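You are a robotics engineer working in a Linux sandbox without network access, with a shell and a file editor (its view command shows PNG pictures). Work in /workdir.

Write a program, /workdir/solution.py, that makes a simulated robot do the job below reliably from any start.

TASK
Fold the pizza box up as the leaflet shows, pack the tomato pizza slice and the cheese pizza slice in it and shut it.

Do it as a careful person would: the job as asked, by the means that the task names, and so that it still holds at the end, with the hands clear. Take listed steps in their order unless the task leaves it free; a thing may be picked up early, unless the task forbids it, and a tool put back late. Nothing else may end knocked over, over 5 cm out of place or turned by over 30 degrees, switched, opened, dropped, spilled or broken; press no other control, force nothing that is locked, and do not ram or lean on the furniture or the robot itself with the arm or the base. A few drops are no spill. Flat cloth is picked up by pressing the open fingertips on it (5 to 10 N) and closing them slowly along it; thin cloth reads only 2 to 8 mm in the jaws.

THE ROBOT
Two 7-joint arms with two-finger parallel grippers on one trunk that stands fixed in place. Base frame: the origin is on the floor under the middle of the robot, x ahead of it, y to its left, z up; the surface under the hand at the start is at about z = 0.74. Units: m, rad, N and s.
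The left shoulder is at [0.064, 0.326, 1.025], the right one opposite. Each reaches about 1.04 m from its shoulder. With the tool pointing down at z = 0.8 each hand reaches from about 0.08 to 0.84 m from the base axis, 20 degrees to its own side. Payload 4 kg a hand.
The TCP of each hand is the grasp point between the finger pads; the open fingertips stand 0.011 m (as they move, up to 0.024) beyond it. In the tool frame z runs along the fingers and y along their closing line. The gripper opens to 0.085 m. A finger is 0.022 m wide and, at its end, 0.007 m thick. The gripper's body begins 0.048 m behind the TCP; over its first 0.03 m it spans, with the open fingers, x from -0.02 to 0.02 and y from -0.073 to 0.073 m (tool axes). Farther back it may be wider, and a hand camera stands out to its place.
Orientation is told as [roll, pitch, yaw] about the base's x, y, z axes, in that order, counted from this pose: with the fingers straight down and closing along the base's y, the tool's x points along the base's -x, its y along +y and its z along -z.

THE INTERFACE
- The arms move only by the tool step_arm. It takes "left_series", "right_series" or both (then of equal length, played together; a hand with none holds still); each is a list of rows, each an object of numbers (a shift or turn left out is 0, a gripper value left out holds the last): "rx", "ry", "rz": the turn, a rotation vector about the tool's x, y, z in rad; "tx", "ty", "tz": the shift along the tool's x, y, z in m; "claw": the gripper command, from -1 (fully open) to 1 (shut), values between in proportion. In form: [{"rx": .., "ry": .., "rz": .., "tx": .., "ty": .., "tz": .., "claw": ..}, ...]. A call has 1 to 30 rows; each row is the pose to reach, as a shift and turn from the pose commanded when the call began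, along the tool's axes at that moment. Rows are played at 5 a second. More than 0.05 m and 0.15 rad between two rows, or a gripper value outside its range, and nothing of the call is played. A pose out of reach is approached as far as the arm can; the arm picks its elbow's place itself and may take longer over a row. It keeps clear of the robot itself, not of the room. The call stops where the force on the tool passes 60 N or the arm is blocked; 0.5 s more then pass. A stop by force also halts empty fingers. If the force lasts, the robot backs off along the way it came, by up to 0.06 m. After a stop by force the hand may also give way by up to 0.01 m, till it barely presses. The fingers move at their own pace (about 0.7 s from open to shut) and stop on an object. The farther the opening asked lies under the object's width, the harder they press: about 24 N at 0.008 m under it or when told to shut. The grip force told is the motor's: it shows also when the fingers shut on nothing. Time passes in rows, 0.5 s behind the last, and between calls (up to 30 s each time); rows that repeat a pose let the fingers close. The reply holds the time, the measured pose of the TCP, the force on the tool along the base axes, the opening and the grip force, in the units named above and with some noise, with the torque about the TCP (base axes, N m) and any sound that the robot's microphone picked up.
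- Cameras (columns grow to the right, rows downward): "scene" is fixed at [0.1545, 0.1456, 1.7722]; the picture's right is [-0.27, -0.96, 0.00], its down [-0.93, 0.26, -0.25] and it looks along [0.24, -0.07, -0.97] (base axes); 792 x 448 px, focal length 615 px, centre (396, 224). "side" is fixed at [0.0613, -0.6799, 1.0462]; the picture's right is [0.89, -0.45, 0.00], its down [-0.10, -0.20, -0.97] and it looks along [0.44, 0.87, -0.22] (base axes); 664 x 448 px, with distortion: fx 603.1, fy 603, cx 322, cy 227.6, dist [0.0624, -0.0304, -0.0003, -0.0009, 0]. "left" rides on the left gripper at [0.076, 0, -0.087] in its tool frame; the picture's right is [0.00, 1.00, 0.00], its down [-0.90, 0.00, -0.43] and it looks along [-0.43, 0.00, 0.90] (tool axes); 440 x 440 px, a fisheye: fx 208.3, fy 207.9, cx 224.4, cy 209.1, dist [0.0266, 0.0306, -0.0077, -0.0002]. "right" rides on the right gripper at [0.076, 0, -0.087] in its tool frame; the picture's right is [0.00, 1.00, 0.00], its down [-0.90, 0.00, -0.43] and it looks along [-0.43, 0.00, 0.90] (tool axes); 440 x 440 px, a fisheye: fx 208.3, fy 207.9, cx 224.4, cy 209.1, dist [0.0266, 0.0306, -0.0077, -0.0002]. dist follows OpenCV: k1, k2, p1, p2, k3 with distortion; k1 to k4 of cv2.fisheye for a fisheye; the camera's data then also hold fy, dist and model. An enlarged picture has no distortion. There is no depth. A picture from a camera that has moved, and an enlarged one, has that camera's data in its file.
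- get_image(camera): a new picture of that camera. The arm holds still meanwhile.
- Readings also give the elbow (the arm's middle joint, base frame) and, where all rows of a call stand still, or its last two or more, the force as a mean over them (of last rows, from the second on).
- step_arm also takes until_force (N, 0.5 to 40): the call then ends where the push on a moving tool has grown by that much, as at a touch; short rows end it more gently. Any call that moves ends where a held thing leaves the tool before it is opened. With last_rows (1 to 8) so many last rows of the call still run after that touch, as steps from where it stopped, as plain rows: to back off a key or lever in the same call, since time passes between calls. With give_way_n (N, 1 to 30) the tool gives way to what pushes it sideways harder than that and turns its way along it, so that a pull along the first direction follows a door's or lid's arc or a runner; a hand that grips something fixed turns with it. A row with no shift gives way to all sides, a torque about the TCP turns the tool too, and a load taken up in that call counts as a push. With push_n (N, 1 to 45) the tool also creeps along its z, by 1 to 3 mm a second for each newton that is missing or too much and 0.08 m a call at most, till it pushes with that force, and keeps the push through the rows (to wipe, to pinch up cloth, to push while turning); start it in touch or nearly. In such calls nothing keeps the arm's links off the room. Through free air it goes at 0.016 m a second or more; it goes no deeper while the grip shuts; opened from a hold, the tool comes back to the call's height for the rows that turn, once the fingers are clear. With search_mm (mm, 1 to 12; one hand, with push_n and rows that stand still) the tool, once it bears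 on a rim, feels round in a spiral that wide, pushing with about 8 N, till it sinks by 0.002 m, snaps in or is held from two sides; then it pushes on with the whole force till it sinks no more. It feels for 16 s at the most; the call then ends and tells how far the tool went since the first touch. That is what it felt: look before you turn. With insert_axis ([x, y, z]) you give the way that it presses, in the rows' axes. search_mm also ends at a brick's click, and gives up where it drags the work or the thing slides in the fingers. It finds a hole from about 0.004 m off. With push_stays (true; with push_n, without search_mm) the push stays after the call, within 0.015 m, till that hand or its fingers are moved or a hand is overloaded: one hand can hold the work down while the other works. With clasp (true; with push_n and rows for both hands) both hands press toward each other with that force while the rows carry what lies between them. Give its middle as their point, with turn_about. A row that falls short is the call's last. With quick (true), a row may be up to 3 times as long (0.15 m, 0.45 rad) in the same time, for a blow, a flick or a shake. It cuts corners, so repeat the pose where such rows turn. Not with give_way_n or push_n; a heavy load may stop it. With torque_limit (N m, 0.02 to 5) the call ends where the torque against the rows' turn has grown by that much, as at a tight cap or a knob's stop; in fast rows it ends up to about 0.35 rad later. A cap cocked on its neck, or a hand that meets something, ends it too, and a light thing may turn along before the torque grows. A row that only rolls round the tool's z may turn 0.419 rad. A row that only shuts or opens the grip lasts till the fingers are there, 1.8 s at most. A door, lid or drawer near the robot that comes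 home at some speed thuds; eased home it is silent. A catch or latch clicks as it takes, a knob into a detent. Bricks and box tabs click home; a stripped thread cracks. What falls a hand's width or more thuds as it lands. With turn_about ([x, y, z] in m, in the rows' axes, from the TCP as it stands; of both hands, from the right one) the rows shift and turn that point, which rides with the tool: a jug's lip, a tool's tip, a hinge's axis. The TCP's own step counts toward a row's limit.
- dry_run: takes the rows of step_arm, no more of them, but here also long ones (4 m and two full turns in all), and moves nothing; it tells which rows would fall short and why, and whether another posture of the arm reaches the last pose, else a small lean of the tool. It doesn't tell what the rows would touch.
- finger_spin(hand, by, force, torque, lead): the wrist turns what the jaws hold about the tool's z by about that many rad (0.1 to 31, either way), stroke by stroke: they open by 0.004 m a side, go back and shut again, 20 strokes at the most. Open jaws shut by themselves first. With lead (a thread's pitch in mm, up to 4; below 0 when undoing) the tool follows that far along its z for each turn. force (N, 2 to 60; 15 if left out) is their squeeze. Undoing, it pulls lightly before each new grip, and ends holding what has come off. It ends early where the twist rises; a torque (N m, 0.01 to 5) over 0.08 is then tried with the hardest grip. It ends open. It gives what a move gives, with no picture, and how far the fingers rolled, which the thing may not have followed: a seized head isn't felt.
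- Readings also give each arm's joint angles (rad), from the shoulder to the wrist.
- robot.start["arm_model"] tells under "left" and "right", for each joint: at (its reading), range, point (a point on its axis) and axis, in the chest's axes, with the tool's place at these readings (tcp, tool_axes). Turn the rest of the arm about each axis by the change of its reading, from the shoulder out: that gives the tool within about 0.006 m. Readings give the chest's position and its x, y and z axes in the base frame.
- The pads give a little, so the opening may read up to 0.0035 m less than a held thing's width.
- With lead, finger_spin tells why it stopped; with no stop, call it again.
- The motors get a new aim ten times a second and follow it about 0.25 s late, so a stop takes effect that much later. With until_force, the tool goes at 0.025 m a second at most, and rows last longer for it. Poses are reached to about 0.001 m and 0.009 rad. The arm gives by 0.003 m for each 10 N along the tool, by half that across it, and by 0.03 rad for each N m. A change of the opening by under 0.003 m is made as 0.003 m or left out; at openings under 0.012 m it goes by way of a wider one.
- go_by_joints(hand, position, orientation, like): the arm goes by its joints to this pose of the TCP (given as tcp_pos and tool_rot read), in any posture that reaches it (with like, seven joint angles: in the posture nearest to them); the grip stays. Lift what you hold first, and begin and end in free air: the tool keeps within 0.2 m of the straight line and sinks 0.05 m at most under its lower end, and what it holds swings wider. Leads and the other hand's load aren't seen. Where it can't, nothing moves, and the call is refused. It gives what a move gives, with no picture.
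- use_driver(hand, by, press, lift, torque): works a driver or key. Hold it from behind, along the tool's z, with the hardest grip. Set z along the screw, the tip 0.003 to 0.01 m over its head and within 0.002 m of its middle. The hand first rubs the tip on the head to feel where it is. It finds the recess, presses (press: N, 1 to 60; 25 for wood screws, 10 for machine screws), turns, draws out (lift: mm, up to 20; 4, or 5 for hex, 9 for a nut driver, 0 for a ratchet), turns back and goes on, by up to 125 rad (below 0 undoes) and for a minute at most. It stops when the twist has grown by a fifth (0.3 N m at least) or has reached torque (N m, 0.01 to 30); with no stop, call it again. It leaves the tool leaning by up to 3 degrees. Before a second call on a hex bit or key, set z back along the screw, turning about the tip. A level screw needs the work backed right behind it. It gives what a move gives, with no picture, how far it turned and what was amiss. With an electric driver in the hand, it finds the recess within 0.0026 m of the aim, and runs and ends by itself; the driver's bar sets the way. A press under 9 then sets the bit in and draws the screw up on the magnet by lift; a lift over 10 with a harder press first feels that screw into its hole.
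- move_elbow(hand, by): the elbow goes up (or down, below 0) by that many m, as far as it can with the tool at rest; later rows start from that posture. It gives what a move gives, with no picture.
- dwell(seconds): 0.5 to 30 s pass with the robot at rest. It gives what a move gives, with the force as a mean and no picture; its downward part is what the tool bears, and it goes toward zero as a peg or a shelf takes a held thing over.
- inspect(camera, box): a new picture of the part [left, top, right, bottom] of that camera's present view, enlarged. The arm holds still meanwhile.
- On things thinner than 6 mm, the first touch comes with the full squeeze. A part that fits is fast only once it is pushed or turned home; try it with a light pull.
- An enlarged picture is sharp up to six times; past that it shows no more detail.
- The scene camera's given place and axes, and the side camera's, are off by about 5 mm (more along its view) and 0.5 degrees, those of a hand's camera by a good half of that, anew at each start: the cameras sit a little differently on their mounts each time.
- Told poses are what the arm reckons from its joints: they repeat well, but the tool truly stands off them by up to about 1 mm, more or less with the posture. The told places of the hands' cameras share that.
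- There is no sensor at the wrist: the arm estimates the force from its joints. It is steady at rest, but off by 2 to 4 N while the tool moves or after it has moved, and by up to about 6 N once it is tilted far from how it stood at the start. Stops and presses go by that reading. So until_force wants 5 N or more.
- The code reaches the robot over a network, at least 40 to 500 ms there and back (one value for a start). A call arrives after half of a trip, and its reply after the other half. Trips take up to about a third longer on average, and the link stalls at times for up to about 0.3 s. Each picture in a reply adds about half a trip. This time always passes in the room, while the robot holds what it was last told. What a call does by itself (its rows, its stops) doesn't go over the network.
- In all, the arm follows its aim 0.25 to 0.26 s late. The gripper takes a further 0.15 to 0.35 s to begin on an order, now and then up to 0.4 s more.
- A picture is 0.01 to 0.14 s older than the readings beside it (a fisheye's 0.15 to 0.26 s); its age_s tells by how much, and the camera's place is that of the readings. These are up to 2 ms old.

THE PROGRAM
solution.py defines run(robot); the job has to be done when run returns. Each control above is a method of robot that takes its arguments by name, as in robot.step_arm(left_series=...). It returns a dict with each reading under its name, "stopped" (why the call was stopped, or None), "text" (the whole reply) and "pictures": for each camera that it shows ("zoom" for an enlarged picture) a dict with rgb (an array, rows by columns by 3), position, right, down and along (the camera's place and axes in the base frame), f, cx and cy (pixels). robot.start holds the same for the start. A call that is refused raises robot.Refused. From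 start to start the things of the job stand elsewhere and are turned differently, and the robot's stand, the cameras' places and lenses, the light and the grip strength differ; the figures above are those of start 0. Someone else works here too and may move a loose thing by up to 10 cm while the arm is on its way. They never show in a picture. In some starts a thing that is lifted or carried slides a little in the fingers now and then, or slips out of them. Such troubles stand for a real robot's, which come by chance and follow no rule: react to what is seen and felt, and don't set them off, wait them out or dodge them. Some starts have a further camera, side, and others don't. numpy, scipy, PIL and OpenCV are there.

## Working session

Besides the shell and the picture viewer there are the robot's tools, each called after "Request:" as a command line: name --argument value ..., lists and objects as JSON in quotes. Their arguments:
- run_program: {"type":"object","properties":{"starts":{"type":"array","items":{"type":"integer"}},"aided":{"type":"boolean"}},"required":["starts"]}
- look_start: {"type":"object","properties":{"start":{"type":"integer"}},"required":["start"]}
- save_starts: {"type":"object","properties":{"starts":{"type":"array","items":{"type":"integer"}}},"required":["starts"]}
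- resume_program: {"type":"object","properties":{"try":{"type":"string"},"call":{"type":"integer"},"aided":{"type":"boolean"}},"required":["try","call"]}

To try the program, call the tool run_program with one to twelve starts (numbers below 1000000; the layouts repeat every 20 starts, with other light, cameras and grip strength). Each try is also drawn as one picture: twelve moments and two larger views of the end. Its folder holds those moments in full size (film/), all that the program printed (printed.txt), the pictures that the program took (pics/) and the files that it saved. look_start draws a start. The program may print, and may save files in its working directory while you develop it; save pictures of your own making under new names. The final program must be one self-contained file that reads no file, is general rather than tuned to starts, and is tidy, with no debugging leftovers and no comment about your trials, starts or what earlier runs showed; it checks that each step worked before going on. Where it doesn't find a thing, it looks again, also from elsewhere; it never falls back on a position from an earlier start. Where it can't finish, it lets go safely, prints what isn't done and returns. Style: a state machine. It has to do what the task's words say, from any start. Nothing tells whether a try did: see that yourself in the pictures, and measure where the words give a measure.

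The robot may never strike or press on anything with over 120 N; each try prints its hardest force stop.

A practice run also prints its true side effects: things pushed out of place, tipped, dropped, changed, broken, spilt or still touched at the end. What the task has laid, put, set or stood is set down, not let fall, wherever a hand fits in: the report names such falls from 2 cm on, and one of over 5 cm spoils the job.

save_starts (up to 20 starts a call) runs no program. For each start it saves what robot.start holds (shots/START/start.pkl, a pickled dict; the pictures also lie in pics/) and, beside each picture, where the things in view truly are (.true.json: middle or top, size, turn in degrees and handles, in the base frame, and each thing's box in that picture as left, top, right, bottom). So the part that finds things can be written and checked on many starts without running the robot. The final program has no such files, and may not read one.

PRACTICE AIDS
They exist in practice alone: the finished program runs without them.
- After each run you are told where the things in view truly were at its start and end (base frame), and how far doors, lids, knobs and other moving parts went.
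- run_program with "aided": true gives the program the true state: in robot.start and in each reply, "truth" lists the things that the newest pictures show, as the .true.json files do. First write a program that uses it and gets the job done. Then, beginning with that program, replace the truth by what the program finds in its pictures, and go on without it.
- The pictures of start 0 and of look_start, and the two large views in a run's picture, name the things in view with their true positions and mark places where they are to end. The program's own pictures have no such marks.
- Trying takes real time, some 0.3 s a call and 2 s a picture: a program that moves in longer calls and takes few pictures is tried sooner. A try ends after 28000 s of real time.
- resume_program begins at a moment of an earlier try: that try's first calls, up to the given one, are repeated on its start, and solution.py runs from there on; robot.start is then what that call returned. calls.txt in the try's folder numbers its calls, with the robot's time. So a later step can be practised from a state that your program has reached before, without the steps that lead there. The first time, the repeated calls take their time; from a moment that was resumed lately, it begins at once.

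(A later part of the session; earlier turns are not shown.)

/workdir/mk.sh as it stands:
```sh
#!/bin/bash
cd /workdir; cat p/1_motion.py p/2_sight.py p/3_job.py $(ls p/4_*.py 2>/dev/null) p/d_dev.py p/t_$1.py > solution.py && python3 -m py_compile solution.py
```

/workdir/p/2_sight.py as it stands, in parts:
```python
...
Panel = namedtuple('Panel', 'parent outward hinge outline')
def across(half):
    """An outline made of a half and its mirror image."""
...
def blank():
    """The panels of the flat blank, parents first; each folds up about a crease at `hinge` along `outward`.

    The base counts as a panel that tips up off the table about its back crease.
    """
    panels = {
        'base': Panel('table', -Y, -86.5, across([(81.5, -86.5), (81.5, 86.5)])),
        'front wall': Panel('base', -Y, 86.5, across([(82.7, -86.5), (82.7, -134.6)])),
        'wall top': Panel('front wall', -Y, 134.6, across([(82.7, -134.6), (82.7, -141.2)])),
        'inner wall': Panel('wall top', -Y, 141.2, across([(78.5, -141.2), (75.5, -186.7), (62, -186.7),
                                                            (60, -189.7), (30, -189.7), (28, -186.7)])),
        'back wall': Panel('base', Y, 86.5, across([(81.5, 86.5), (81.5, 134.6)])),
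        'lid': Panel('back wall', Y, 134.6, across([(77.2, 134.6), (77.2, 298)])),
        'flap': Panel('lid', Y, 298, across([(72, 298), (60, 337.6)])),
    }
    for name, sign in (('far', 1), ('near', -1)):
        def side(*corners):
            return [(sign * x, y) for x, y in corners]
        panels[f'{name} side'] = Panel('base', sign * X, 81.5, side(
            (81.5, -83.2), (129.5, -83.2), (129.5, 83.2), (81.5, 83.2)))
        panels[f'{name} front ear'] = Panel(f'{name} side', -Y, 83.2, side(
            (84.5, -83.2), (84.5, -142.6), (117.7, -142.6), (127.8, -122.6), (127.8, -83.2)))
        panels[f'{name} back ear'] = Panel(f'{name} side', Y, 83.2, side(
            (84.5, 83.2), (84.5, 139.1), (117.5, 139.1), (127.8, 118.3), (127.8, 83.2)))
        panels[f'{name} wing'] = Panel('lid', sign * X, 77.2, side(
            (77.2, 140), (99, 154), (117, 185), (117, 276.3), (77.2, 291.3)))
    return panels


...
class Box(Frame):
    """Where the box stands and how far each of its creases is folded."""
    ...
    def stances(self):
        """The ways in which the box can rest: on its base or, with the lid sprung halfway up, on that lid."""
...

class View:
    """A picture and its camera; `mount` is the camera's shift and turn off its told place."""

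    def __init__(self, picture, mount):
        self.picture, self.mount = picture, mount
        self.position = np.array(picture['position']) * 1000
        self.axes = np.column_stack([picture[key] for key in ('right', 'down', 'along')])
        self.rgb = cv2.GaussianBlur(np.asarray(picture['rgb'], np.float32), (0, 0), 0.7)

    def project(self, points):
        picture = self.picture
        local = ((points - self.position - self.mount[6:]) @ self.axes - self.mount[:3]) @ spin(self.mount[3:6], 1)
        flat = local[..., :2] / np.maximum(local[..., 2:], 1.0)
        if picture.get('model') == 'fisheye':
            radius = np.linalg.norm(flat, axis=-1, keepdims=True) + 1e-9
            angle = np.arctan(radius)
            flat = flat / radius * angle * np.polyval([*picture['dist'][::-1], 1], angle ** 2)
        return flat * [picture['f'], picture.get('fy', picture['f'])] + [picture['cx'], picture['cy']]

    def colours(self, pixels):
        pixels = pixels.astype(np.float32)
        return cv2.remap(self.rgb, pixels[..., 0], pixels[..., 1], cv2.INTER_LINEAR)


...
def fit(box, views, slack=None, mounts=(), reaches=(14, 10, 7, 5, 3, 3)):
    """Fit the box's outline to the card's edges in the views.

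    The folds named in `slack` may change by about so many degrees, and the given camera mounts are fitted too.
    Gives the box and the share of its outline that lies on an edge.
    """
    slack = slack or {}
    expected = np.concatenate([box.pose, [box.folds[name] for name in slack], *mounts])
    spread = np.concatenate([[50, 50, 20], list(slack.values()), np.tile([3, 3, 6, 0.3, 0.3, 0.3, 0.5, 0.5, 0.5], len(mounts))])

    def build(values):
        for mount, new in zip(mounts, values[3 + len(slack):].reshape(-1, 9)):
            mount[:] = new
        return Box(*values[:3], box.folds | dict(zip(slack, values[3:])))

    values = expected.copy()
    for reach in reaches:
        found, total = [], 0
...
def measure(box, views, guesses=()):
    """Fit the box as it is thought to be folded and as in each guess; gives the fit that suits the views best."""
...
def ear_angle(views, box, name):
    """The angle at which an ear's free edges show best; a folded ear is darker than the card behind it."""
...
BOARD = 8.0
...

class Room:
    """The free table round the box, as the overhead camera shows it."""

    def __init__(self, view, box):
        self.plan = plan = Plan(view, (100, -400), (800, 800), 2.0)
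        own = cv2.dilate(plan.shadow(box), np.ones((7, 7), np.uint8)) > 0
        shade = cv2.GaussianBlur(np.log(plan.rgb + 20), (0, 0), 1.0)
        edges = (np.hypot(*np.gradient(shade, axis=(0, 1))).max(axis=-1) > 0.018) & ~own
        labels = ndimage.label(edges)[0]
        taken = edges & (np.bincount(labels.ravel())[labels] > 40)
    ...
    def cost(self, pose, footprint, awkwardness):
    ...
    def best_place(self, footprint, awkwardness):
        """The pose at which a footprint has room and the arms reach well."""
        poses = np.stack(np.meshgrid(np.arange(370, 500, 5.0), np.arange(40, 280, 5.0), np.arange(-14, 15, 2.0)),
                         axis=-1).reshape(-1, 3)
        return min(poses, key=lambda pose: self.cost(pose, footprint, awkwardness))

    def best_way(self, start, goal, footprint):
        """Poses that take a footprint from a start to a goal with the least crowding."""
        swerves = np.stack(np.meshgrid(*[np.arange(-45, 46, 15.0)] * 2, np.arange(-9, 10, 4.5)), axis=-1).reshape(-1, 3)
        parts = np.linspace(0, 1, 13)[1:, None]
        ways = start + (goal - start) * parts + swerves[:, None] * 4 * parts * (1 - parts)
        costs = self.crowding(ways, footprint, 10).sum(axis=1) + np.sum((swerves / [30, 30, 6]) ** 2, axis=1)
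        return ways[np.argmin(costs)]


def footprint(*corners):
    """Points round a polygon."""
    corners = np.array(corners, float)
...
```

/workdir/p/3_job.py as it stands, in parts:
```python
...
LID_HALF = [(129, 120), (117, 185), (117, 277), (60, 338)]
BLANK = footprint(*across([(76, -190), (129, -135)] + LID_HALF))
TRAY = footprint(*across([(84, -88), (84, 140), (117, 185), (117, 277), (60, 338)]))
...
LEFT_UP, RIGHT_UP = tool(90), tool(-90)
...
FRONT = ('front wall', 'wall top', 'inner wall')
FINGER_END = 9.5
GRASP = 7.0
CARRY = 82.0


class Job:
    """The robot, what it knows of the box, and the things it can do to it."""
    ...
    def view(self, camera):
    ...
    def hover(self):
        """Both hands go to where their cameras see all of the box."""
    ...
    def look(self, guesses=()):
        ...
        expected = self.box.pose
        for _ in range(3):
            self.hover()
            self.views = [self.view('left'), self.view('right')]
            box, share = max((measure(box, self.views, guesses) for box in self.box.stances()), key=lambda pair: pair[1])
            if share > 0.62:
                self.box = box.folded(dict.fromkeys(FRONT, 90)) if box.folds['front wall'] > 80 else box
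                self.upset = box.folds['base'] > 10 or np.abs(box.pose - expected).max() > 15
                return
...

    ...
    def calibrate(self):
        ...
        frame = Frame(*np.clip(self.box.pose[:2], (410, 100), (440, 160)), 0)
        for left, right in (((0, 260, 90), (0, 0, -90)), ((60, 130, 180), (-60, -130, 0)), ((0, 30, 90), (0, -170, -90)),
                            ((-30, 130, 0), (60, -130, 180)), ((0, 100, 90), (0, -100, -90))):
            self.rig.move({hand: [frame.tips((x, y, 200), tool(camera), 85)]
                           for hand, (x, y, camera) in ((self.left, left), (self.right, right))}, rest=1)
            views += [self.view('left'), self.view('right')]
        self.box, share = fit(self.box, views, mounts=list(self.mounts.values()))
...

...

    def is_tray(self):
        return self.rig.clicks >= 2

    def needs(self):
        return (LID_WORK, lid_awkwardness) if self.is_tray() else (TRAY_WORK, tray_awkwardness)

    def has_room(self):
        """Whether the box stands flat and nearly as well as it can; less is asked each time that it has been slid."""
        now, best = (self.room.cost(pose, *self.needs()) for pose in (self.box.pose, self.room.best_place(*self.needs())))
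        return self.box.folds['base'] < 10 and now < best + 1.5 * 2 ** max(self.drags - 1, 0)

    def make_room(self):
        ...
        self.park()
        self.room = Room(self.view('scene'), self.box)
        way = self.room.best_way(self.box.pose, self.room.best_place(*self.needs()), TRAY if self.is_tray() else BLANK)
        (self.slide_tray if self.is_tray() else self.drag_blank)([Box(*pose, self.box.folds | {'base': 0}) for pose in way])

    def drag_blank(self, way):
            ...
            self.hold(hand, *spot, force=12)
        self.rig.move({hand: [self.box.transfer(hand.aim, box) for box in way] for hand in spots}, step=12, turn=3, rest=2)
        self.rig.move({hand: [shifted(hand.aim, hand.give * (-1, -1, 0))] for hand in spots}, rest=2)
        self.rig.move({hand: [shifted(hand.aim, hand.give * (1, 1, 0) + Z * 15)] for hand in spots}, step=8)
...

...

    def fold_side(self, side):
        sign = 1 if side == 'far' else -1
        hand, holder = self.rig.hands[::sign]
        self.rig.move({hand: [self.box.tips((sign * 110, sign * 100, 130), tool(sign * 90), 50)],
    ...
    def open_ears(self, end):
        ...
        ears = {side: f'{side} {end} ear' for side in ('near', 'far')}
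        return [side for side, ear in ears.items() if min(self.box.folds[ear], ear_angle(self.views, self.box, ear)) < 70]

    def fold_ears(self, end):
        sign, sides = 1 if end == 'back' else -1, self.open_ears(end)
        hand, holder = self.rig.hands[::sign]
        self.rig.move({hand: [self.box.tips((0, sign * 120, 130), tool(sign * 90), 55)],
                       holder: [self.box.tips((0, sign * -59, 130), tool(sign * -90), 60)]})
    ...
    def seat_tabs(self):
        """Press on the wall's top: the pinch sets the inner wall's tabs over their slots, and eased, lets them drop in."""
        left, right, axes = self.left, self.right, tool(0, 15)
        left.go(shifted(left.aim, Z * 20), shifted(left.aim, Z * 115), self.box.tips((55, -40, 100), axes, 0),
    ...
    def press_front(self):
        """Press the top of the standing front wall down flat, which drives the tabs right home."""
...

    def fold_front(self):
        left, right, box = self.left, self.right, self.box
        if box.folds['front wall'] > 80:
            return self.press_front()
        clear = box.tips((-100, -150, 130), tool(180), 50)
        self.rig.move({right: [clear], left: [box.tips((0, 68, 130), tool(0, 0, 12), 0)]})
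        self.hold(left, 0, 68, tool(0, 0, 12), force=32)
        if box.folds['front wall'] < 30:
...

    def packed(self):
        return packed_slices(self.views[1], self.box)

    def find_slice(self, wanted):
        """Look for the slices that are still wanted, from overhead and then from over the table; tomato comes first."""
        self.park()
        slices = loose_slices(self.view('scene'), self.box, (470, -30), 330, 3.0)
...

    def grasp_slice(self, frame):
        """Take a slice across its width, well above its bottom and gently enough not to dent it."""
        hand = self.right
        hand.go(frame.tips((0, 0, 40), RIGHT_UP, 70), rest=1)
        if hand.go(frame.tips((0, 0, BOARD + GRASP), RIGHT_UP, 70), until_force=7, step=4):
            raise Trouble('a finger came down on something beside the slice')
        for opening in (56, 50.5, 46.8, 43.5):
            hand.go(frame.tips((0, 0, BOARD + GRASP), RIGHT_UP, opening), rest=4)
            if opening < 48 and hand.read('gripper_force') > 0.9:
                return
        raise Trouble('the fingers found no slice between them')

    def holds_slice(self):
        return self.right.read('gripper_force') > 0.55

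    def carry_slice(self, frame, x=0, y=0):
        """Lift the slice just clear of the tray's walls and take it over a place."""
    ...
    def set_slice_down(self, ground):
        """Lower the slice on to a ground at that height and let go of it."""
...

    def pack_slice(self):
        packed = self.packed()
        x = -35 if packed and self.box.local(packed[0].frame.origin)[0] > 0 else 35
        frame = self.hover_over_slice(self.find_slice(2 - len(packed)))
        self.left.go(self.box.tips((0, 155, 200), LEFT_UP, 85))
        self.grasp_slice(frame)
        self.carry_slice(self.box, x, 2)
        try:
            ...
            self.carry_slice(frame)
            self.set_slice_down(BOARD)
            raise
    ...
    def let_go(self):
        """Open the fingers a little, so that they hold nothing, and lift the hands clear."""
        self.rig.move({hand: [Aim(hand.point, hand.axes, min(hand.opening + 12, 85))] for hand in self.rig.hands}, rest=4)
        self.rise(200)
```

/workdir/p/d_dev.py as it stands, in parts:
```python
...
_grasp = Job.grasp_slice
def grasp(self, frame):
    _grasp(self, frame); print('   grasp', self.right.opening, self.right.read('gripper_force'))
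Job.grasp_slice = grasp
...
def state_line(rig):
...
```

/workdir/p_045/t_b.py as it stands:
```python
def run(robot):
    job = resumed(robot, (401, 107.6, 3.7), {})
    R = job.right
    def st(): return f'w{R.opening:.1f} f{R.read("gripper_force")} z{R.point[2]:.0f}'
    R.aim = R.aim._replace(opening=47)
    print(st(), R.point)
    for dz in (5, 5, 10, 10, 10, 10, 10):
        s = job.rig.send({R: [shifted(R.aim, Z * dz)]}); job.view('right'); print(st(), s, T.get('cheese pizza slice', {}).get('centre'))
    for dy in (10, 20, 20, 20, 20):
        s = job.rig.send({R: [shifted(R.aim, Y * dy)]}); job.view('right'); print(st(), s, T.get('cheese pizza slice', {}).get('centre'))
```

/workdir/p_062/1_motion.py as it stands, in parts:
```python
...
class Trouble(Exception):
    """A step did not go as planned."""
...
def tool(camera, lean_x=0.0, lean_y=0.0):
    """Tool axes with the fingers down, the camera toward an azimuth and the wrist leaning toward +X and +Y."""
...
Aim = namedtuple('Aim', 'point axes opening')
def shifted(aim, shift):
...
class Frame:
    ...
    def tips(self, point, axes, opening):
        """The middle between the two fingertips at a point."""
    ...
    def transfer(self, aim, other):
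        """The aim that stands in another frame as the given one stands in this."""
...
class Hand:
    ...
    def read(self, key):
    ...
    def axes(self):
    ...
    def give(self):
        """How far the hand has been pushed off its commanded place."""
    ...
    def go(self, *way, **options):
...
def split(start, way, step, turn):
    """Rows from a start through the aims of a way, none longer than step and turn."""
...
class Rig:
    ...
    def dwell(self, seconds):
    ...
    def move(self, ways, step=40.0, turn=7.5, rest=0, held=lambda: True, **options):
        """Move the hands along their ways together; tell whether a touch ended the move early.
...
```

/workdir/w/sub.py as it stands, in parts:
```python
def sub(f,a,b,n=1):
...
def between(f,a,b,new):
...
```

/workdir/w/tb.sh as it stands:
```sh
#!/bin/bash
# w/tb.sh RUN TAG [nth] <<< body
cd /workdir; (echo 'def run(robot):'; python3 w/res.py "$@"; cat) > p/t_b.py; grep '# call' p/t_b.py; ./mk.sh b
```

```bash
cd /workdir; w/tb.sh 062_start28 FIND <<'E'
    job.rig.dwell(0.5)
    _lift2 = Job.lift_edge
    def lift(self, hand, *a):
        h = self.right
        f0 = h.read('wrist_force') @ self.box.axes
        h.go(shifted(h.aim, self.box.axes @ Y * -9), step=4, rest=2)
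        print('unload', f0, h.read('wrist_force') @ self.box.axes)
        _lift2(self, hand, *a)
        print(state_line(self.rig))
        raise Trouble('enough')
    Job.lift_edge = lift
    try: job.fold_side('far')
    except Trouble as t: print(t)
E
cat p/t_b.py | head -4 | cut -c1-300
```

```text
# call ['24', '50.2', 's', 'get_image']
def run(robot):
# call ['24', '50.2', 's', 'get_image']
    job = resumed(robot, [468.7, 231.4, 5.0], {}, [[1.8, -0.1, -3.2, -0.1, 0.1, 0.0, 0.1, -0.9, 0.0], [0.5, -0.3, -3.6, 0.3, 0.2, -0.2, -0.1, 1.0, 0.0], [-0.9, 1.4, -0.1, -0.5, -0.1, 0.3, -0.0, -0.0, -0.0]], 0)
    job.rig.dwell(0.5)
```

Request:
resume_program --try "062_start28" --call 24 --aided true

```text
start 28: the program ran to its end; ended at 72 s after 14 calls; force stops 0; side effects: carry is still touched; picture: runs/072_start28/film.png
truly, at the start (base frame, m): pizza box middle [0.469, 0.232, 0.741], turned 5.0 degrees; tomato pizza slice middle [0.363, -0.082, 0.757], turned -21.0 degrees; pizza box inside top [0.468, 0.233, 0.743], turned 5.0 degrees; cheese pizza slice middle [0.445, -0.113, 0.757], turned -21.0 degrees; clear pane middle [0.473, -0.25, 0.794], turned 0.0 degrees; pizza box back wall middle [0.459, 0.342, 0.741], turned to -0.0 degrees (shut 90.0, open 0.0); pizza box lid middle [0.449, 0.447, 0.741], turned to -0.0 degrees (shut 90.0, open 0.0); pizza box right back ear middle [0.564, 0.351, 0.741], turned to 0.0 degrees (shut 90.0, open 0.0); pizza box right lid wing middle [0.544, 0.459, 0.741], turned to 0.0 degrees (shut 90.0, open 0.0); pizza box left lid wing middle [0.354, 0.442, 0.741], turned to 0.0 degrees (shut 90.0, open 0.0); pizza box left back ear middle [0.354, 0.332, 0.741], turned to 0.0 degrees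 (shut 90.0, open 0.0); pizza board middle [0.404, -0.098, 0.744], turned -111.0 degrees; pane holder middle [0.473, -0.28, 0.752], turned 0.0 degrees; pizza box lid flap middle [0.44, 0.548, 0.741], turned to 0.0 degrees (shut 90.0, open 0.0); yellow sign middle [0.473, -0.31, 0.765], turned 0.0 degrees; pizza box right side middle [0.574, 0.241, 0.741], turned to 0.0 degrees (shut 90.0, open 0.0)
truly, at the end (base frame, m): pizza box middle [0.464, 0.232, 0.741], turned 6.0 degrees; tomato pizza slice middle [0.363, -0.082, 0.757], turned -21.0 degrees; pizza box inside top [0.464, 0.233, 0.743], turned 6.0 degrees; cheese pizza slice middle [0.445, -0.113, 0.757], turned -21.0 degrees; pizza box right side middle [0.568, 0.242, 0.749], turned to 18.9 degrees (shut 90.0, open 0.0); pizza box front wall middle [0.476, 0.121, 0.742], turned to 0.3 degrees (shut 90.0, open 0.0); pizza box right front ear middle [0.58, 0.13, 0.749], turned to 0.0 degrees (shut 90.0, open 0.0); pizza box left side middle [0.359, 0.221, 0.742], turned to 0.1 degrees (shut 90.0, open 0.0); pizza box left front ear middle [0.371, 0.109, 0.742], turned to 0.0 degrees (shut 90.0, open 0.0); pizza box wall top middle [0.478, 0.094, 0.742], turned to -0.0 degrees (shut 90.0, open 0.0); pizza box inner wall middle [0.481, 0.067, 0.742], turned to -0.0 degrees (shut 90.0, open 0.0); pizza box back wall middle [0.453, 0.342, 0.742], turned to 0.0 degrees (shut 90.0, open 0.0); pizza box right back ear middle [0.557, 0.352, 0.749], turned to -0.0 degrees (shut 90.0, open 0.0); pizza box left back ear middle [0.348, 0.331, 0.742], turned to 0.0 degrees (shut 90.0, open 0.0); leaflet middle [0.773, 0.182, 0.873], turned -95.0 degrees; pizza box lid middle [0.443, 0.447, 0.742], turned to -0.0 degrees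 (shut 90.0, open 0.0)
truly, parts that move: pizza box back wall turns from 90 (shut) to 0 (open) degrees: -0 at the start, -0 to -0 on the way, 0 at the end; pizza box lid turns from 90 (shut) to 0 (open) degrees: -0 at the start, -0 to -0 on the way, -0 at the end; pizza box right back ear turns from 90 (shut) to 0 (open) degrees: 0 at the start, 0 to 0 on the way, -0 at the end; pizza box right lid wing turns from 90 (shut) to 0 (open) degrees: 0 at the start, 0 to 0 on the way, -0 at the end; pizza box left lid wing turns from 90 (shut) to 0 (open) degrees: 0 at the start, 0 to 0 on the way, 0 at the end; pizza box left back ear turns from 90 (shut) to 0 (open) degrees: 0 at the start, 0 to 0 on the way, 0 at the end; pizza box lid flap turns from 90 (shut) to 0 (open) degrees: 0 at the start, 0 to 0 on the way, 0 at the end; pizza box right side turns from 90 (shut) to 0 (open) degrees: 0 at the start, 0 to 46.1 on the way, 18.9 at the end
   glance 0.54 [-0.4 -0.1  0. ] true-est [0.3 0.6 0. ]
   press right depth 20.0 F [ -5.8 -10.5  29.8] give [ 0.5  1.2 19.3]
unload [-5.8 -7.7 30. ] [-2.   5.6 25.7]
   lift left 8.6/13N 5.8/9N box [-4.6  1. ] fS=19
 L [111.4 -49.3 41.6] w50 g[0.7 0.8 1.2] F[0. -1. 1.] R [-41.7 -50.3 2.4] w0 g[-1.8 8.3 19.4] F[-5. 2. 28.]
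enough
```

```bash
cd /workdir; python3 - <<'E'
import re,glob
for d in sorted(glob.glob('runs/0[4-7]*')):
    try: t=open(d+'/printed.txt').read()
    except: continue
    seen={}
    for l in t.splitlines():
        if l.strip().startswith('loose'):
            for n,c,yaw,tilt in re.findall(r"\('([tc])', \[([^\]]+)\], (\S+), (\S+?)\)",l):
                v=tuple(float(x) for x in c.split(','))+(float(yaw),float(tilt))
                L=seen.setdefault(n,[])
                if not L or max(abs(a-b) for a,b in zip(L[-1][:3],v[:3]))>0.0025: L.append(v)
    for n,L in seen.items():
        L=[v for v in L if v[1]<0.03 or v is L[0]]
        if len(L)>1: print(d,n,L)
E
```

```text
runs/045_start31 c [(0.509, -0.094, 0.757, 108.0, 0.0), (0.521, -0.128, 0.757, 108.0, 0.0)]
runs/065_start36 t [(0.458, -0.106, 0.757, 172.0, 0.0), (0.456, -0.1, 0.757, 172.0, 0.0)]
```

```bash
cd /workdir; cp -r p p_072; python3 - <<'E'
exec(open('/workdir/w/sub.py').read())
# sight
sub(si,"""    spread = np.concatenate([[50, 50, 20], list(slack.values()), np.tile([3, 3, 6, 0.3, 0.3, 0.3, 0.5, 0.5, 0.5], len(mounts))])
""","""    spread = np.concatenate([[50, 50, 20], list(slack.values()), np.tile(MOUNT_SPREAD, len(mounts))])
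""")
sub(si,"""class View:
    \"\"\"A picture and its camera; `mount` is the camera's shift and turn off its told place.\"\"\"
""","""# A mount is a camera's shift and turn off its told place in its own axes, and a further shift in the base's axes.
MOUNT_SPREAD = (3, 3, 6, 0.3, 0.3, 0.3, 0.5, 0.5, 0.5)


class View:
    \"\"\"A picture and its camera.\"\"\"
""")
sub(si,"""        swerves = np.stack(np.meshgrid(*[np.arange(-45, 46, 15.0)] * 2, np.arange(-9, 10, 4.5)), axis=-1).reshape(-1, 3)
""","""        swerves = grid(np.arange(-45, 46, 15.0), np.arange(-45, 46, 15.0), np.arange(-9, 10, 4.5))
""")
sub(si,"""        poses = np.stack(np.meshgrid(np.arange(370, 500, 5.0), np.arange(40, 280, 5.0), np.arange(-14, 15, 2.0)),
                         axis=-1).reshape(-1, 3)
""","""        poses = grid(np.arange(370, 500, 5.0), np.arange(40, 280, 5.0), np.arange(-14, 15, 2.0))
""")
sub(si,"""class Room:
""","""def grid(*ranges):
    \"\"\"Every combination of values from the ranges.\"\"\"
    return np.stack(np.meshgrid(*ranges), axis=-1).reshape(-1, len(ranges))


class Room:
""")
sub(si,"""        'inner wall': Panel('wall top', -Y, 141.2, across([(78.5, -141.2), (75.5, -186.7), (62, -186.7),
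                                                            (60, -189.7), (30, -189.7), (28, -186.7)])),
""","""        'inner wall': Panel('wall top', -Y, 141.2, across(
            [(78.5, -141.2), (75.5, -186.7), (62, -186.7), (60, -189.7), (30, -189.7), (28, -186.7)])),
""")
sub(si,"""def footprint(*corners):""","""def round_polygon(*corners):""")
sub(si,'''    """Points round a polygon."""''','''    """A footprint: points round a polygon."""''')
sub(j,"= footprint(","= round_polygon(",4)
sub(j,"""TRAY_WORK = round_polygon((20, -206), (76, -190), (129, -135), (166, -70), (166, 80), *LID_HALF, (-60, 338), (-117, 277),
                      (-117, 185), (-129, 120), (-152, 70), (-152, -80), (-129, -135), (-76, -190), (-20, -206))
LID_WORK = round_polygon((90, -116), (120, -80), (120, 170), (155, 185), (155, 285), (60, 338), (20, 357), (-20, 357),
                     (-60, 338), (-117, 277), (-140, 230), (-140, 180), (-90, 130), (-90, -116))
""","""TRAY_WORK = round_polygon(
    (20, -206), (76, -190), (129, -135), (166, -70), (166, 80), *LID_HALF, (-60, 338), (-117, 277),
    (-117, 185), (-129, 120), (-152, 70), (-152, -80), (-129, -135), (-76, -190), (-20, -206))
LID_WORK = round_polygon(
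    (90, -116), (120, -80), (120, 170), (155, 185), (155, 285), (60, 338), (20, 357), (-20, 357),
    (-60, 338), (-117, 277), (-140, 230), (-140, 180), (-90, 130), (-90, -116))
""")
sub(j,"""FINGER_END = 9.5
GRASP = 7.0
CARRY = 82.0
""","""FINGER_END = 9.5  # the radius of a finger's rounded end
GRASP = 7.0  # how far the fingertips stand over the bottom of a slice that they hold
CARRY = 82.0  # the fingertips' height while they carry a slice
""")
sub(j,"""        for _ in range(3):
            self.hover()
            self.views = [self.view('left'), self.view('right')]
            box, share = max((measure(box, self.views, guesses) for box in self.box.stances()), key=lambda pair: pair[1])
            if share > 0.62:
""","""        for least in (0.62, 0.58, 0.5):
            self.hover()
            self.views = [self.view('left'), self.view('right')]
            fits = [measure(stance, self.views, guesses) for stance in self.box.stances()]
            box, share = max(fits, key=lambda pair: pair[1])
            if share > least:
""")
sub(j,"""        for left, right in (((0, 260, 90), (0, 0, -90)), ((60, 130, 180), (-60, -130, 0)), ((0, 30, 90), (0, -170, -90)),
                            ((-30, 130, 0), (60, -130, 180)), ((0, 100, 90), (0, -100, -90))):
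            self.rig.move({hand: [frame.tips((x, y, 200), tool(camera), 85)]
                           for hand, (x, y, camera) in ((self.left, left), (self.right, right))}, rest=1)
""","""        lefts = (0, 260, 90), (60, 130, 180), (0, 30, 90), (-30, 130, 0), (0, 100, 90)
        rights = (0, 0, -90), (-60, -130, 0), (0, -170, -90), (60, -130, 180), (0, -100, -90)
        for places in zip(lefts, rights):
            self.rig.move({hand: [frame.tips((x, y, 200), tool(camera), 85)]
                           for hand, (x, y, camera) in zip(self.rig.hands, places)}, rest=1)
""")
sub(j,"""    def is_tray(self):
        return self.rig.clicks >= 2

    def needs(self):
""","""    def is_tray(self):
        \"\"\"Whether both tabs of the front wall have been heard to click into their slots.\"\"\"
        return self.rig.clicks >= 2

    def needs(self):
        \"\"\"The footprint of the work that is still to be done, and how to judge the arms' reach for it.\"\"\"
""")
sub(j,"""        now, best = (self.room.cost(pose, *self.needs()) for pose in (self.box.pose, self.room.best_place(*self.needs())))
""","""        needs = self.needs()
        now, best = self.room.cost(self.box.pose, *needs), self.room.cost(self.room.best_place(*needs), *needs)
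""")
sub(j,"""        way = self.room.best_way(self.box.pose, self.room.best_place(*self.needs()), TRAY if self.is_tray() else BLANK)
        (self.slide_tray if self.is_tray() else self.drag_blank)([Box(*pose, self.box.folds | {'base': 0}) for pose in way])
""","""        slide, footprint = (self.slide_tray, TRAY) if self.is_tray() else (self.drag_blank, BLANK)
        way = self.room.best_way(self.box.pose, self.room.best_place(*self.needs()), footprint)
        slide([Box(*pose, self.box.folds | {'base': 0}) for pose in way])
""")
sub(j,"""        self.rig.move({hand: [self.box.transfer(hand.aim, box) for box in way] for hand in spots}, step=12, turn=3, rest=2)
""","""        ways = {hand: [self.box.transfer(hand.aim, box) for box in way] for hand in spots}
        self.rig.move(ways, step=12, turn=3, rest=2)
        # The arms lag behind their aims; that strain is taken out before the fingers leave the card.
""")
sub(j,"""    def fold_side(self, side):
""","""    def fold_side(self, side):
        \"\"\"Fold a side wall up with one hand while the other holds the base down.\"\"\"
""")
sub(j,"""        return [side for side, ear in ears.items() if min(self.box.folds[ear], ear_angle(self.views, self.box, ear)) < 70]

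    def fold_ears(self, end):
""","""        return [side for side, ear in ears.items()
                if min(self.box.folds[ear], ear_angle(self.views, self.box, ear)) < 70]

    def fold_ears(self, end):
        \"\"\"Fold the open ears at one end in with one hand while the other holds the base down.\"\"\"
""")
sub(j,'''        """Press on the wall's top: the pinch sets the inner wall's tabs over their slots, and eased, lets them drop in."""
''','''        """Press on the wall's top while the pinch sets the tabs over their slots and then, eased, lets them in."""
''')
sub(j,"""    def fold_front(self):
        left, right, box = self.left, self.right, self.box
        if box.folds['front wall'] > 80:
            return self.press_front()
        clear""","""    def fold_front(self):
        \"\"\"Roll the front panels over the ears and lock them, going on from however they stand.\"\"\"
        left, right, box = self.left, self.right, self.box
        if box.folds['front wall'] > 80:
            self.press_front()
            return
        clear""")
sub(j,"""    def packed(self):
        return""","""    def packed(self):
        \"\"\"The slices that the last look showed in the tray.\"\"\"
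        return""")
sub(j,'''        """Look for the slices that are still wanted, from overhead and then from over the table; tomato comes first."""
''','''        """Look for the slices that are left, from overhead and then from over the table; the tomato one comes first."""
''')
between(j,"    def grasp_slice(","    def holds_slice(",'''    def grasp_slice(self, frame):
        """Take a slice across its width, gently enough not to dent it; gives the height of the ground it lies on."""
        hand = self.right
        hand.go(frame.tips((0, 0, 40), RIGHT_UP, 70), rest=1)
        if hand.go(frame.tips((0, 0, BOARD + GRASP), RIGHT_UP, 70), until_force=7, step=4):
            raise Trouble('a finger came down on something beside the slice')
        hand.go(frame.tips((0, 0, 2), RIGHT_UP, 70), step=4, rest=2)
        ground = BOARD if hand.give[2] > 3 else 0
        hand.go(frame.tips((0, 0, ground + GRASP), RIGHT_UP, 70), step=4, rest=1)
        for opening in (56, 50.5, 46.8, 43.5):
            hand.go(frame.tips((0, 0, ground + GRASP), RIGHT_UP, opening), rest=4)
            if opening < 48 and hand.read('gripper_force') > 0.9:
                return ground
        raise Trouble('the fingers found no slice between them')

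''')
sub(j,"""    def pack_slice(self):
""","""    def pack_slice(self):
        \"\"\"Lay a slice in the free half of the tray, or put it back if the tray has been moved meanwhile.\"\"\"
""")
sub(j,"        self.grasp_slice(frame)\n","        ground = self.grasp_slice(frame)\n")
sub(j,"self.set_slice_down(BOARD)","self.set_slice_down(ground)")
sub(j,"""        self.rig.move({hand: [Aim(hand.point, hand.axes, min(hand.opening + 12, 85))] for hand in self.rig.hands}, rest=4)
""","""        eased = {hand: [Aim(hand.point, hand.axes, min(hand.opening + 12, 85))] for hand in self.rig.hands}
        self.rig.move(eased, rest=4)
""")
sub(dv,"""    _grasp(self, frame); print('   grasp', self.right.opening, self.right.read('gripper_force'))""","""    g = _grasp(self, frame); print('   grasp', g, self.right.opening, self.right.read('gripper_force')); return g""")
E
cat p/1_motion.py p/2_sight.py p/3_job.py p/4_states.py > w/final.py; awk 'length>120{print FILENAME": "FNR": "length}' w/final.py; python3 -m pyflakes w/final.py 2>&1 | head; python3 -m pycodestyle --max-line-length=120 w/final.py 2>&1 | head; ./mk.sh a; cd w; python3 fake.py "[1]" | tail -5
```

```text
python3.13: No module named pyflakes
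python3.13: No module named pycodestyle
1 near wing (0, [22.0, 242.0, 6.0], [-75.0, 208.0, 29.0])
1 flap (21, [0.0, 266.0, 52.0], [-0.0, 164.0, 6.0])
1 tomato (77, [0.0, 155.0, 211.0], [35.0, 2.0, 58.0])
1 cheese (77, [0.0, 155.0, 211.0], [35.0, 2.0, 58.0])
1 shut (66, [-0.0, 40.0, 84.0], [-0.0, -88.0, 76.0])
```

```bash
cd /workdir/w; cat fake.py; python3 fake.py "[1]"; grep -n "NEAR_WING" ../runs/065_start37/moves.txt | cut -c1-230
```

```text
# offline dry run of solution.py's motions: gripper-gripper clearance and reach
import sys,pickle
src=open('/workdir/solution.py').read(); exec(src)
from dev import survey
import lay
ns2={}; exec(open('/workdir/w/lib.py').read(),ns2)
S=pickle.load(open('/workdir/shots/1/start.pkl','rb'))
K={n:ns2['Kin'](S['arm_model'][n],np.array(S['chest position']),S['chest axes']) for n in('left','right')}
Q={}; worst={}
class R: start=S
def fsend(self,rows,**o):
    for i in range(len(next(iter(rows.values())))):
        for h,a in rows.items():
            h.aim=a[i]
            if h.name in Q and IK:
                Q[h.name],e=K[h.name].ik(a[i].point/1000,a[i].axes,Q[h.name],n=25,margin=.02)
                if e>.002: worst[TAG[0]+' IK '+h.name]=min(worst.get(TAG[0]+' IK '+h.name,(0,)),(-round(e*1000),job.box.local(a[i].point).round().tolist(),Q[h.name].round(2).tolist()))
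        if np.linalg.norm(self.left.aim.point-self.right.aim.point)<300 and not IK:
            g=gap(self.left.aim,self.right.aim)
            worst[TAG[0]]=min(worst.get(TAG[0],(1e9,)),(round(g),job.box.local(self.left.aim.point).round().tolist(),job.box.local(self.right.aim.point).round().tolist()))
Rig.send=fsend; Rig.call=lambda *a,**k:None
def swing(self,h,aim,like): h.aim=aim; Q[h.name]=np.array(like)
Rig.swing=swing
Hand.give=property(lambda s:np.zeros(3))
def lift(self,hand,finger,width,out,*on):
    try: _lift(self,hand,finger,width,out,*on)
    except Trouble: pass
Job.lift_edge=lift; Job.press=_press; Job.glance=lambda *a:None
Job.open_ears=lambda *a:['near','far']; Job.packed=lambda s:[]
_read=Hand.read; Hand.read=lambda s,k: 3 if k=='gripper_force' else _read(s,k)
Job.grasp_slice=_grasp
IK=len(sys.argv)>2
for s in eval(sys.argv[1]):
    F,sc,Ls,Rs=survey(s); job=Job(R); worst.clear(); Q.clear()
    job.view=lambda c:View(sc,np.zeros(9))
    TAG[0]='survey'; job.survey(True); b=job.box; job.survey=lambda **k:job.park(); fit=lambda *a,**k:(b,1); job.calibrate(); exec(src[src.index('def fit('):src.index('def measure(')])
    def st(tag,f,*a): TAG[0]=tag; f(*a); job.hover()
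    job.room=Room(View(sc,np.zeros(9)),b); job.survey=lambda **k:job.park(); st('drag',job.make_room)
    for side in ('far', 'near'): st(side + ' side', job.fold_side, side)
    for end in ('front', 'back'): st(end + ' ears', job.fold_ears, end)
    Job.holds_tray=lambda s:True; job.rig.clicks=2
    st('front', job.fold_front); keep=job.box; job.box=keep.folded({'front wall':50,'wall top':30,'inner wall':70}); st('regain',job.fold_front)
    st('top',job.press_front); st('slide',job.make_room); st('back', job.fold_back)
    job.box=job.box.folded({'base':33}); st('level',job.make_room)
    for name in ('far wing', 'near wing', 'flap'): st(name, job.fold_lid_panel, name)
    for k in ('tomato','cheese'):
        e=lay.things(s)[k+' pizza slice']; fr=Frame(*np.array(e['centre'][:2])*1000,(e['yaw']+110)%180-110)
        job.find_slice=lambda n:(job.park(),fr)[1]; loose_slices=lambda *a:[Slice(fr,1,0)]
        st(k,job.pack_slice)
    st('shut',job.shut)
    for k,v in worst.items():
        if not IK or 'IK' in k: print(s,k,v)
1 survey (94, [-18.0, 100.0, 211.0], [37.0, -136.0, 211.0])
1 drag (124, [-0.0, 82.0, 244.0], [0.0, -118.0, 244.0])
1 far side (21, [78.0, -50.0, 55.0], [-40.0, -50.0, 7.0])
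1 near side (11, [30.0, 50.0, 7.0], [-78.0, 50.0, 55.0])
1 front ears (41, [0.0, 59.0, 7.0], [-68.0, -58.0, 39.0])
1 back ears (41, [-68.0, 58.0, 39.0], [0.0, -59.0, 7.0])
1 front (44, [0.0, 73.0, 5.0], [0.0, -45.0, 102.0])
1 regain (48, [0.0, 73.0, 5.0], [-33.0, -72.0, 23.0])
1 top (124, [0.0, 100.0, 211.0], [0.0, -100.0, 211.0])
1 slide (124, [0.0, 100.0, 211.0], [0.0, -100.0, 211.0])
1 back (160, [0.0, 100.0, 211.0], [-10.0, -136.0, 222.0])
1 level (179, [0.0, 155.0, 211.0], [-0.0, -100.0, 211.0])
1 far wing (10, [26.0, 264.0, 31.0], [-50.0, 199.0, 6.0])
1 near wing (0, [22.0, 242.0, 6.0], [-75.0, 208.0, 29.0])
1 flap (21, [0.0, 266.0, 52.0], [-0.0, 164.0, 6.0])
1 tomato (77, [0.0, 155.0, 211.0], [35.0, 2.0, 58.0])
1 cheese (77, [0.0, 155.0, 211.0], [35.0, 2.0, 58.0])
1 shut (66, [-0.0, 40.0, 84.0], [-0.0, -88.0, 76.0])
232:701.3 NEAR_WING fold_lid_panel:1027 l L [31.7 200.3 209.9] w14 g[-0.3 0.3 0.4] F[0. 1. -1.] R [30.1 -102.8 199.9] w85 g[-0.3 0.2 -0.1] F[1. 1. -1.]  
233:703.3 NEAR_WING fold_lid_panel:1028 r L [32. 200.3 210.1] w0 g[0. 0.3 0.1] F[0. 1. -1.] R [-129.7 59.8 219.8] w50 g[0.3 -0.2 -0.3] F[1. 2. -0.]  
234:705.4 NEAR_WING hold_lid:1011 l L [31.7 171.4 124.5] w0 g[-0.2 -0.3 -0.2] F[-2. 0. 1.] R [-130.6 59.8 220.1] w50 g[-0.6 -0.3 0. ] F[-1. 1. -1.]  
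235:709.4 NEAR_WING hold_lid:1013 l L [31. 234.7 10.9] w0 g[-0.9 -0.1 0.1] F[-1. -0. 1.] R [-130.6 59.8 220.1] w50 g[-0.6 -0.3 0. ] F[-1. 1. -0.]  
236:711.4 NEAR_WING press:731 l L [31. 235.5 5.6] w0 g[-0.9 0.3 12.7] F[-7. 2. 33.] R [-131.1 59.5 220.3] w50 g[-1.1 -0.6 0.2] F[-1. 1. -0.]  
237:712.3 NEAR_WING press:733 l L [31. 235.5 5.6] w0 g[-0.9 0.3 12.7] F[-7. 2. 34.] R [-131.1 59.5 220.3] w50 g[-1.1 -0.6 0.2] F[-1. 1. -1.]  
238:715.1 NEAR_WING fold_up:827 r L [31.1 235.5 5.6] w0 g[-0.8 0.3 12.7] F[-7. 2. 34.] R [-98.4 208. 78.5] w50 g[-0.2 -0.1 0.8] F[1. 1. 0.]  
239:716.5 NEAR_WING lift_edge:842 l L [30.9 235.3 5.8] w0 g[8.4 0.1 12.9] F[8. 2. 30.] R [-98. 208.2 78.4] w50 g[0.1 0.1 0.7] F[1. 0. -0.]  
240:717.7 NEAR_WING lift_edge:844 r L [30.9 235.3 5.8] w0 g[8.4 0.1 12.9] F[7. 2. 30.] R [-97.5 208.1 12.1] w50 g[0.6 0.1 1.4] F[-0. 1. 0.]  
241:720.0 NEAR_WING lift_edge:846 r L [30.8 235.3 5.8] w0 g[8.3 0.1 12.9] F[8. 2. 29.] R [-89.1 208.4 2.4] w53 g[-11. 0.4 1. ] F[-11. -3. 5.]  
242:723.8 NEAR_WING lift_edge:849 r L [30.9 235.3 5.8] w0 g[8.4 0.1 12.9] F[8. 2. 29.] R [-76.8 208.7 31.1] w53 g[-10.3 0.8 2.6] F[-11. -4. 4.]  
243:725.5 NEAR_WING lift_edge:852 r L [30.9 235.3 5.8] w0 g[8.4 0.1 12.9] F[7. 2. 30.] R [-98.8 208.4 34.2] w50 g[-0.7 0.4 -0.1] F[-0. 1. -0.]  
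244:726.8 NEAR_WING lift_edge:858 l L [31. 235.1 5.3] w0 g[-0.9 -0.1 12.4] F[-6. 3. 33.] R [-98.8 208.3 34.5] w50 g[-0.7 0.3 0.2] F[-0. 0. -0.]  
245:728.6 NEAR_WING fold_up:831 r L [31. 235.1 5.3] w0 g[-0.9 -0.1 12.4] F[-6. 3. 34.] R [-99.1 199.7 15.4] w50 g[-1. 0.1 -0. ] F[-0. 1. -1.]  
246:730.5 NEAR_WING fold_up:832 r L [31.1 235.1 5.3] w0 g[-0.8 -0.1 12.4] F[-6. 3. 33.] R [-87.3 199.5 5.1] w51 g[-3.1 -0.1 0.6] F[-4. -0. 1.]  
247:737.2 NEAR_WING fold_up:833 r L [31.2 235.1 5.3] w0 g[-0.7 -0.1 12.4] F[-6. 3. 33.] R [-23.4 200.7 15.2] w51 g[0.9 1.1 4.5] F[-2. 2. 4.]  
248:752.3 NEAR_WING fold_up:835 r L [31.5 235. 5.3] w0 g[-0.5 -0.1 12.4] F[-6. 3. 34.] R [-65. 199.6 77.7] w50 g[-0.7 -0. 0.1] F[0. 1. -0.]  
249:754.5 NEAR_WING fold_lid_panel:1031 r L [31.6 235. 5.3] w0 g[-0.4 -0.1 12.4] F[-6. 3. 34.] R [-129.8 59.9 220.2] w50 g[0.2 -0.2 0.1] F[0. -1. -1.]  
250:758.2 NEAR_WING fold_lid_panel:1032 l L [31.4 171.7 124.9] w0 g[-0.5 0. 0.2] F[0. 2. -0.] R [-130.3 60.2 219.9] w50 g[-0.3 0.2 -0.2] F[1. -0. -1.]  
251:759.3 NEAR_WING rise:664 lr L [32.3 171.5 202.1] w0 g[0.3 -0.2 0.7] F[-1. 1. -1.] R [-130.3 60.2 219.9] w50 g[-0.3 0.2 -0.2] F[1. -0. -1.]  
252:760.3 NEAR_WING rise:664 lr L [32.2 171.6 201.6] w0 g[0.3 -0.1 0.2] F[-1. 1. -1.] R [-130.3 60.2 219.9] w50 g[-0.3 0.2 -0.2] F[1. -0. -1.]  
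253:762.5 NEAR_WING hover:687 lr L [30.7 154.3 200.2] w85 g[0.2 -0.1 0.2] F[-0. 2. 2.] R [30.8 -101.1 199.2] w85 g[0.4 -0.4 -0.8] F[-0. 1. -0.]  
```

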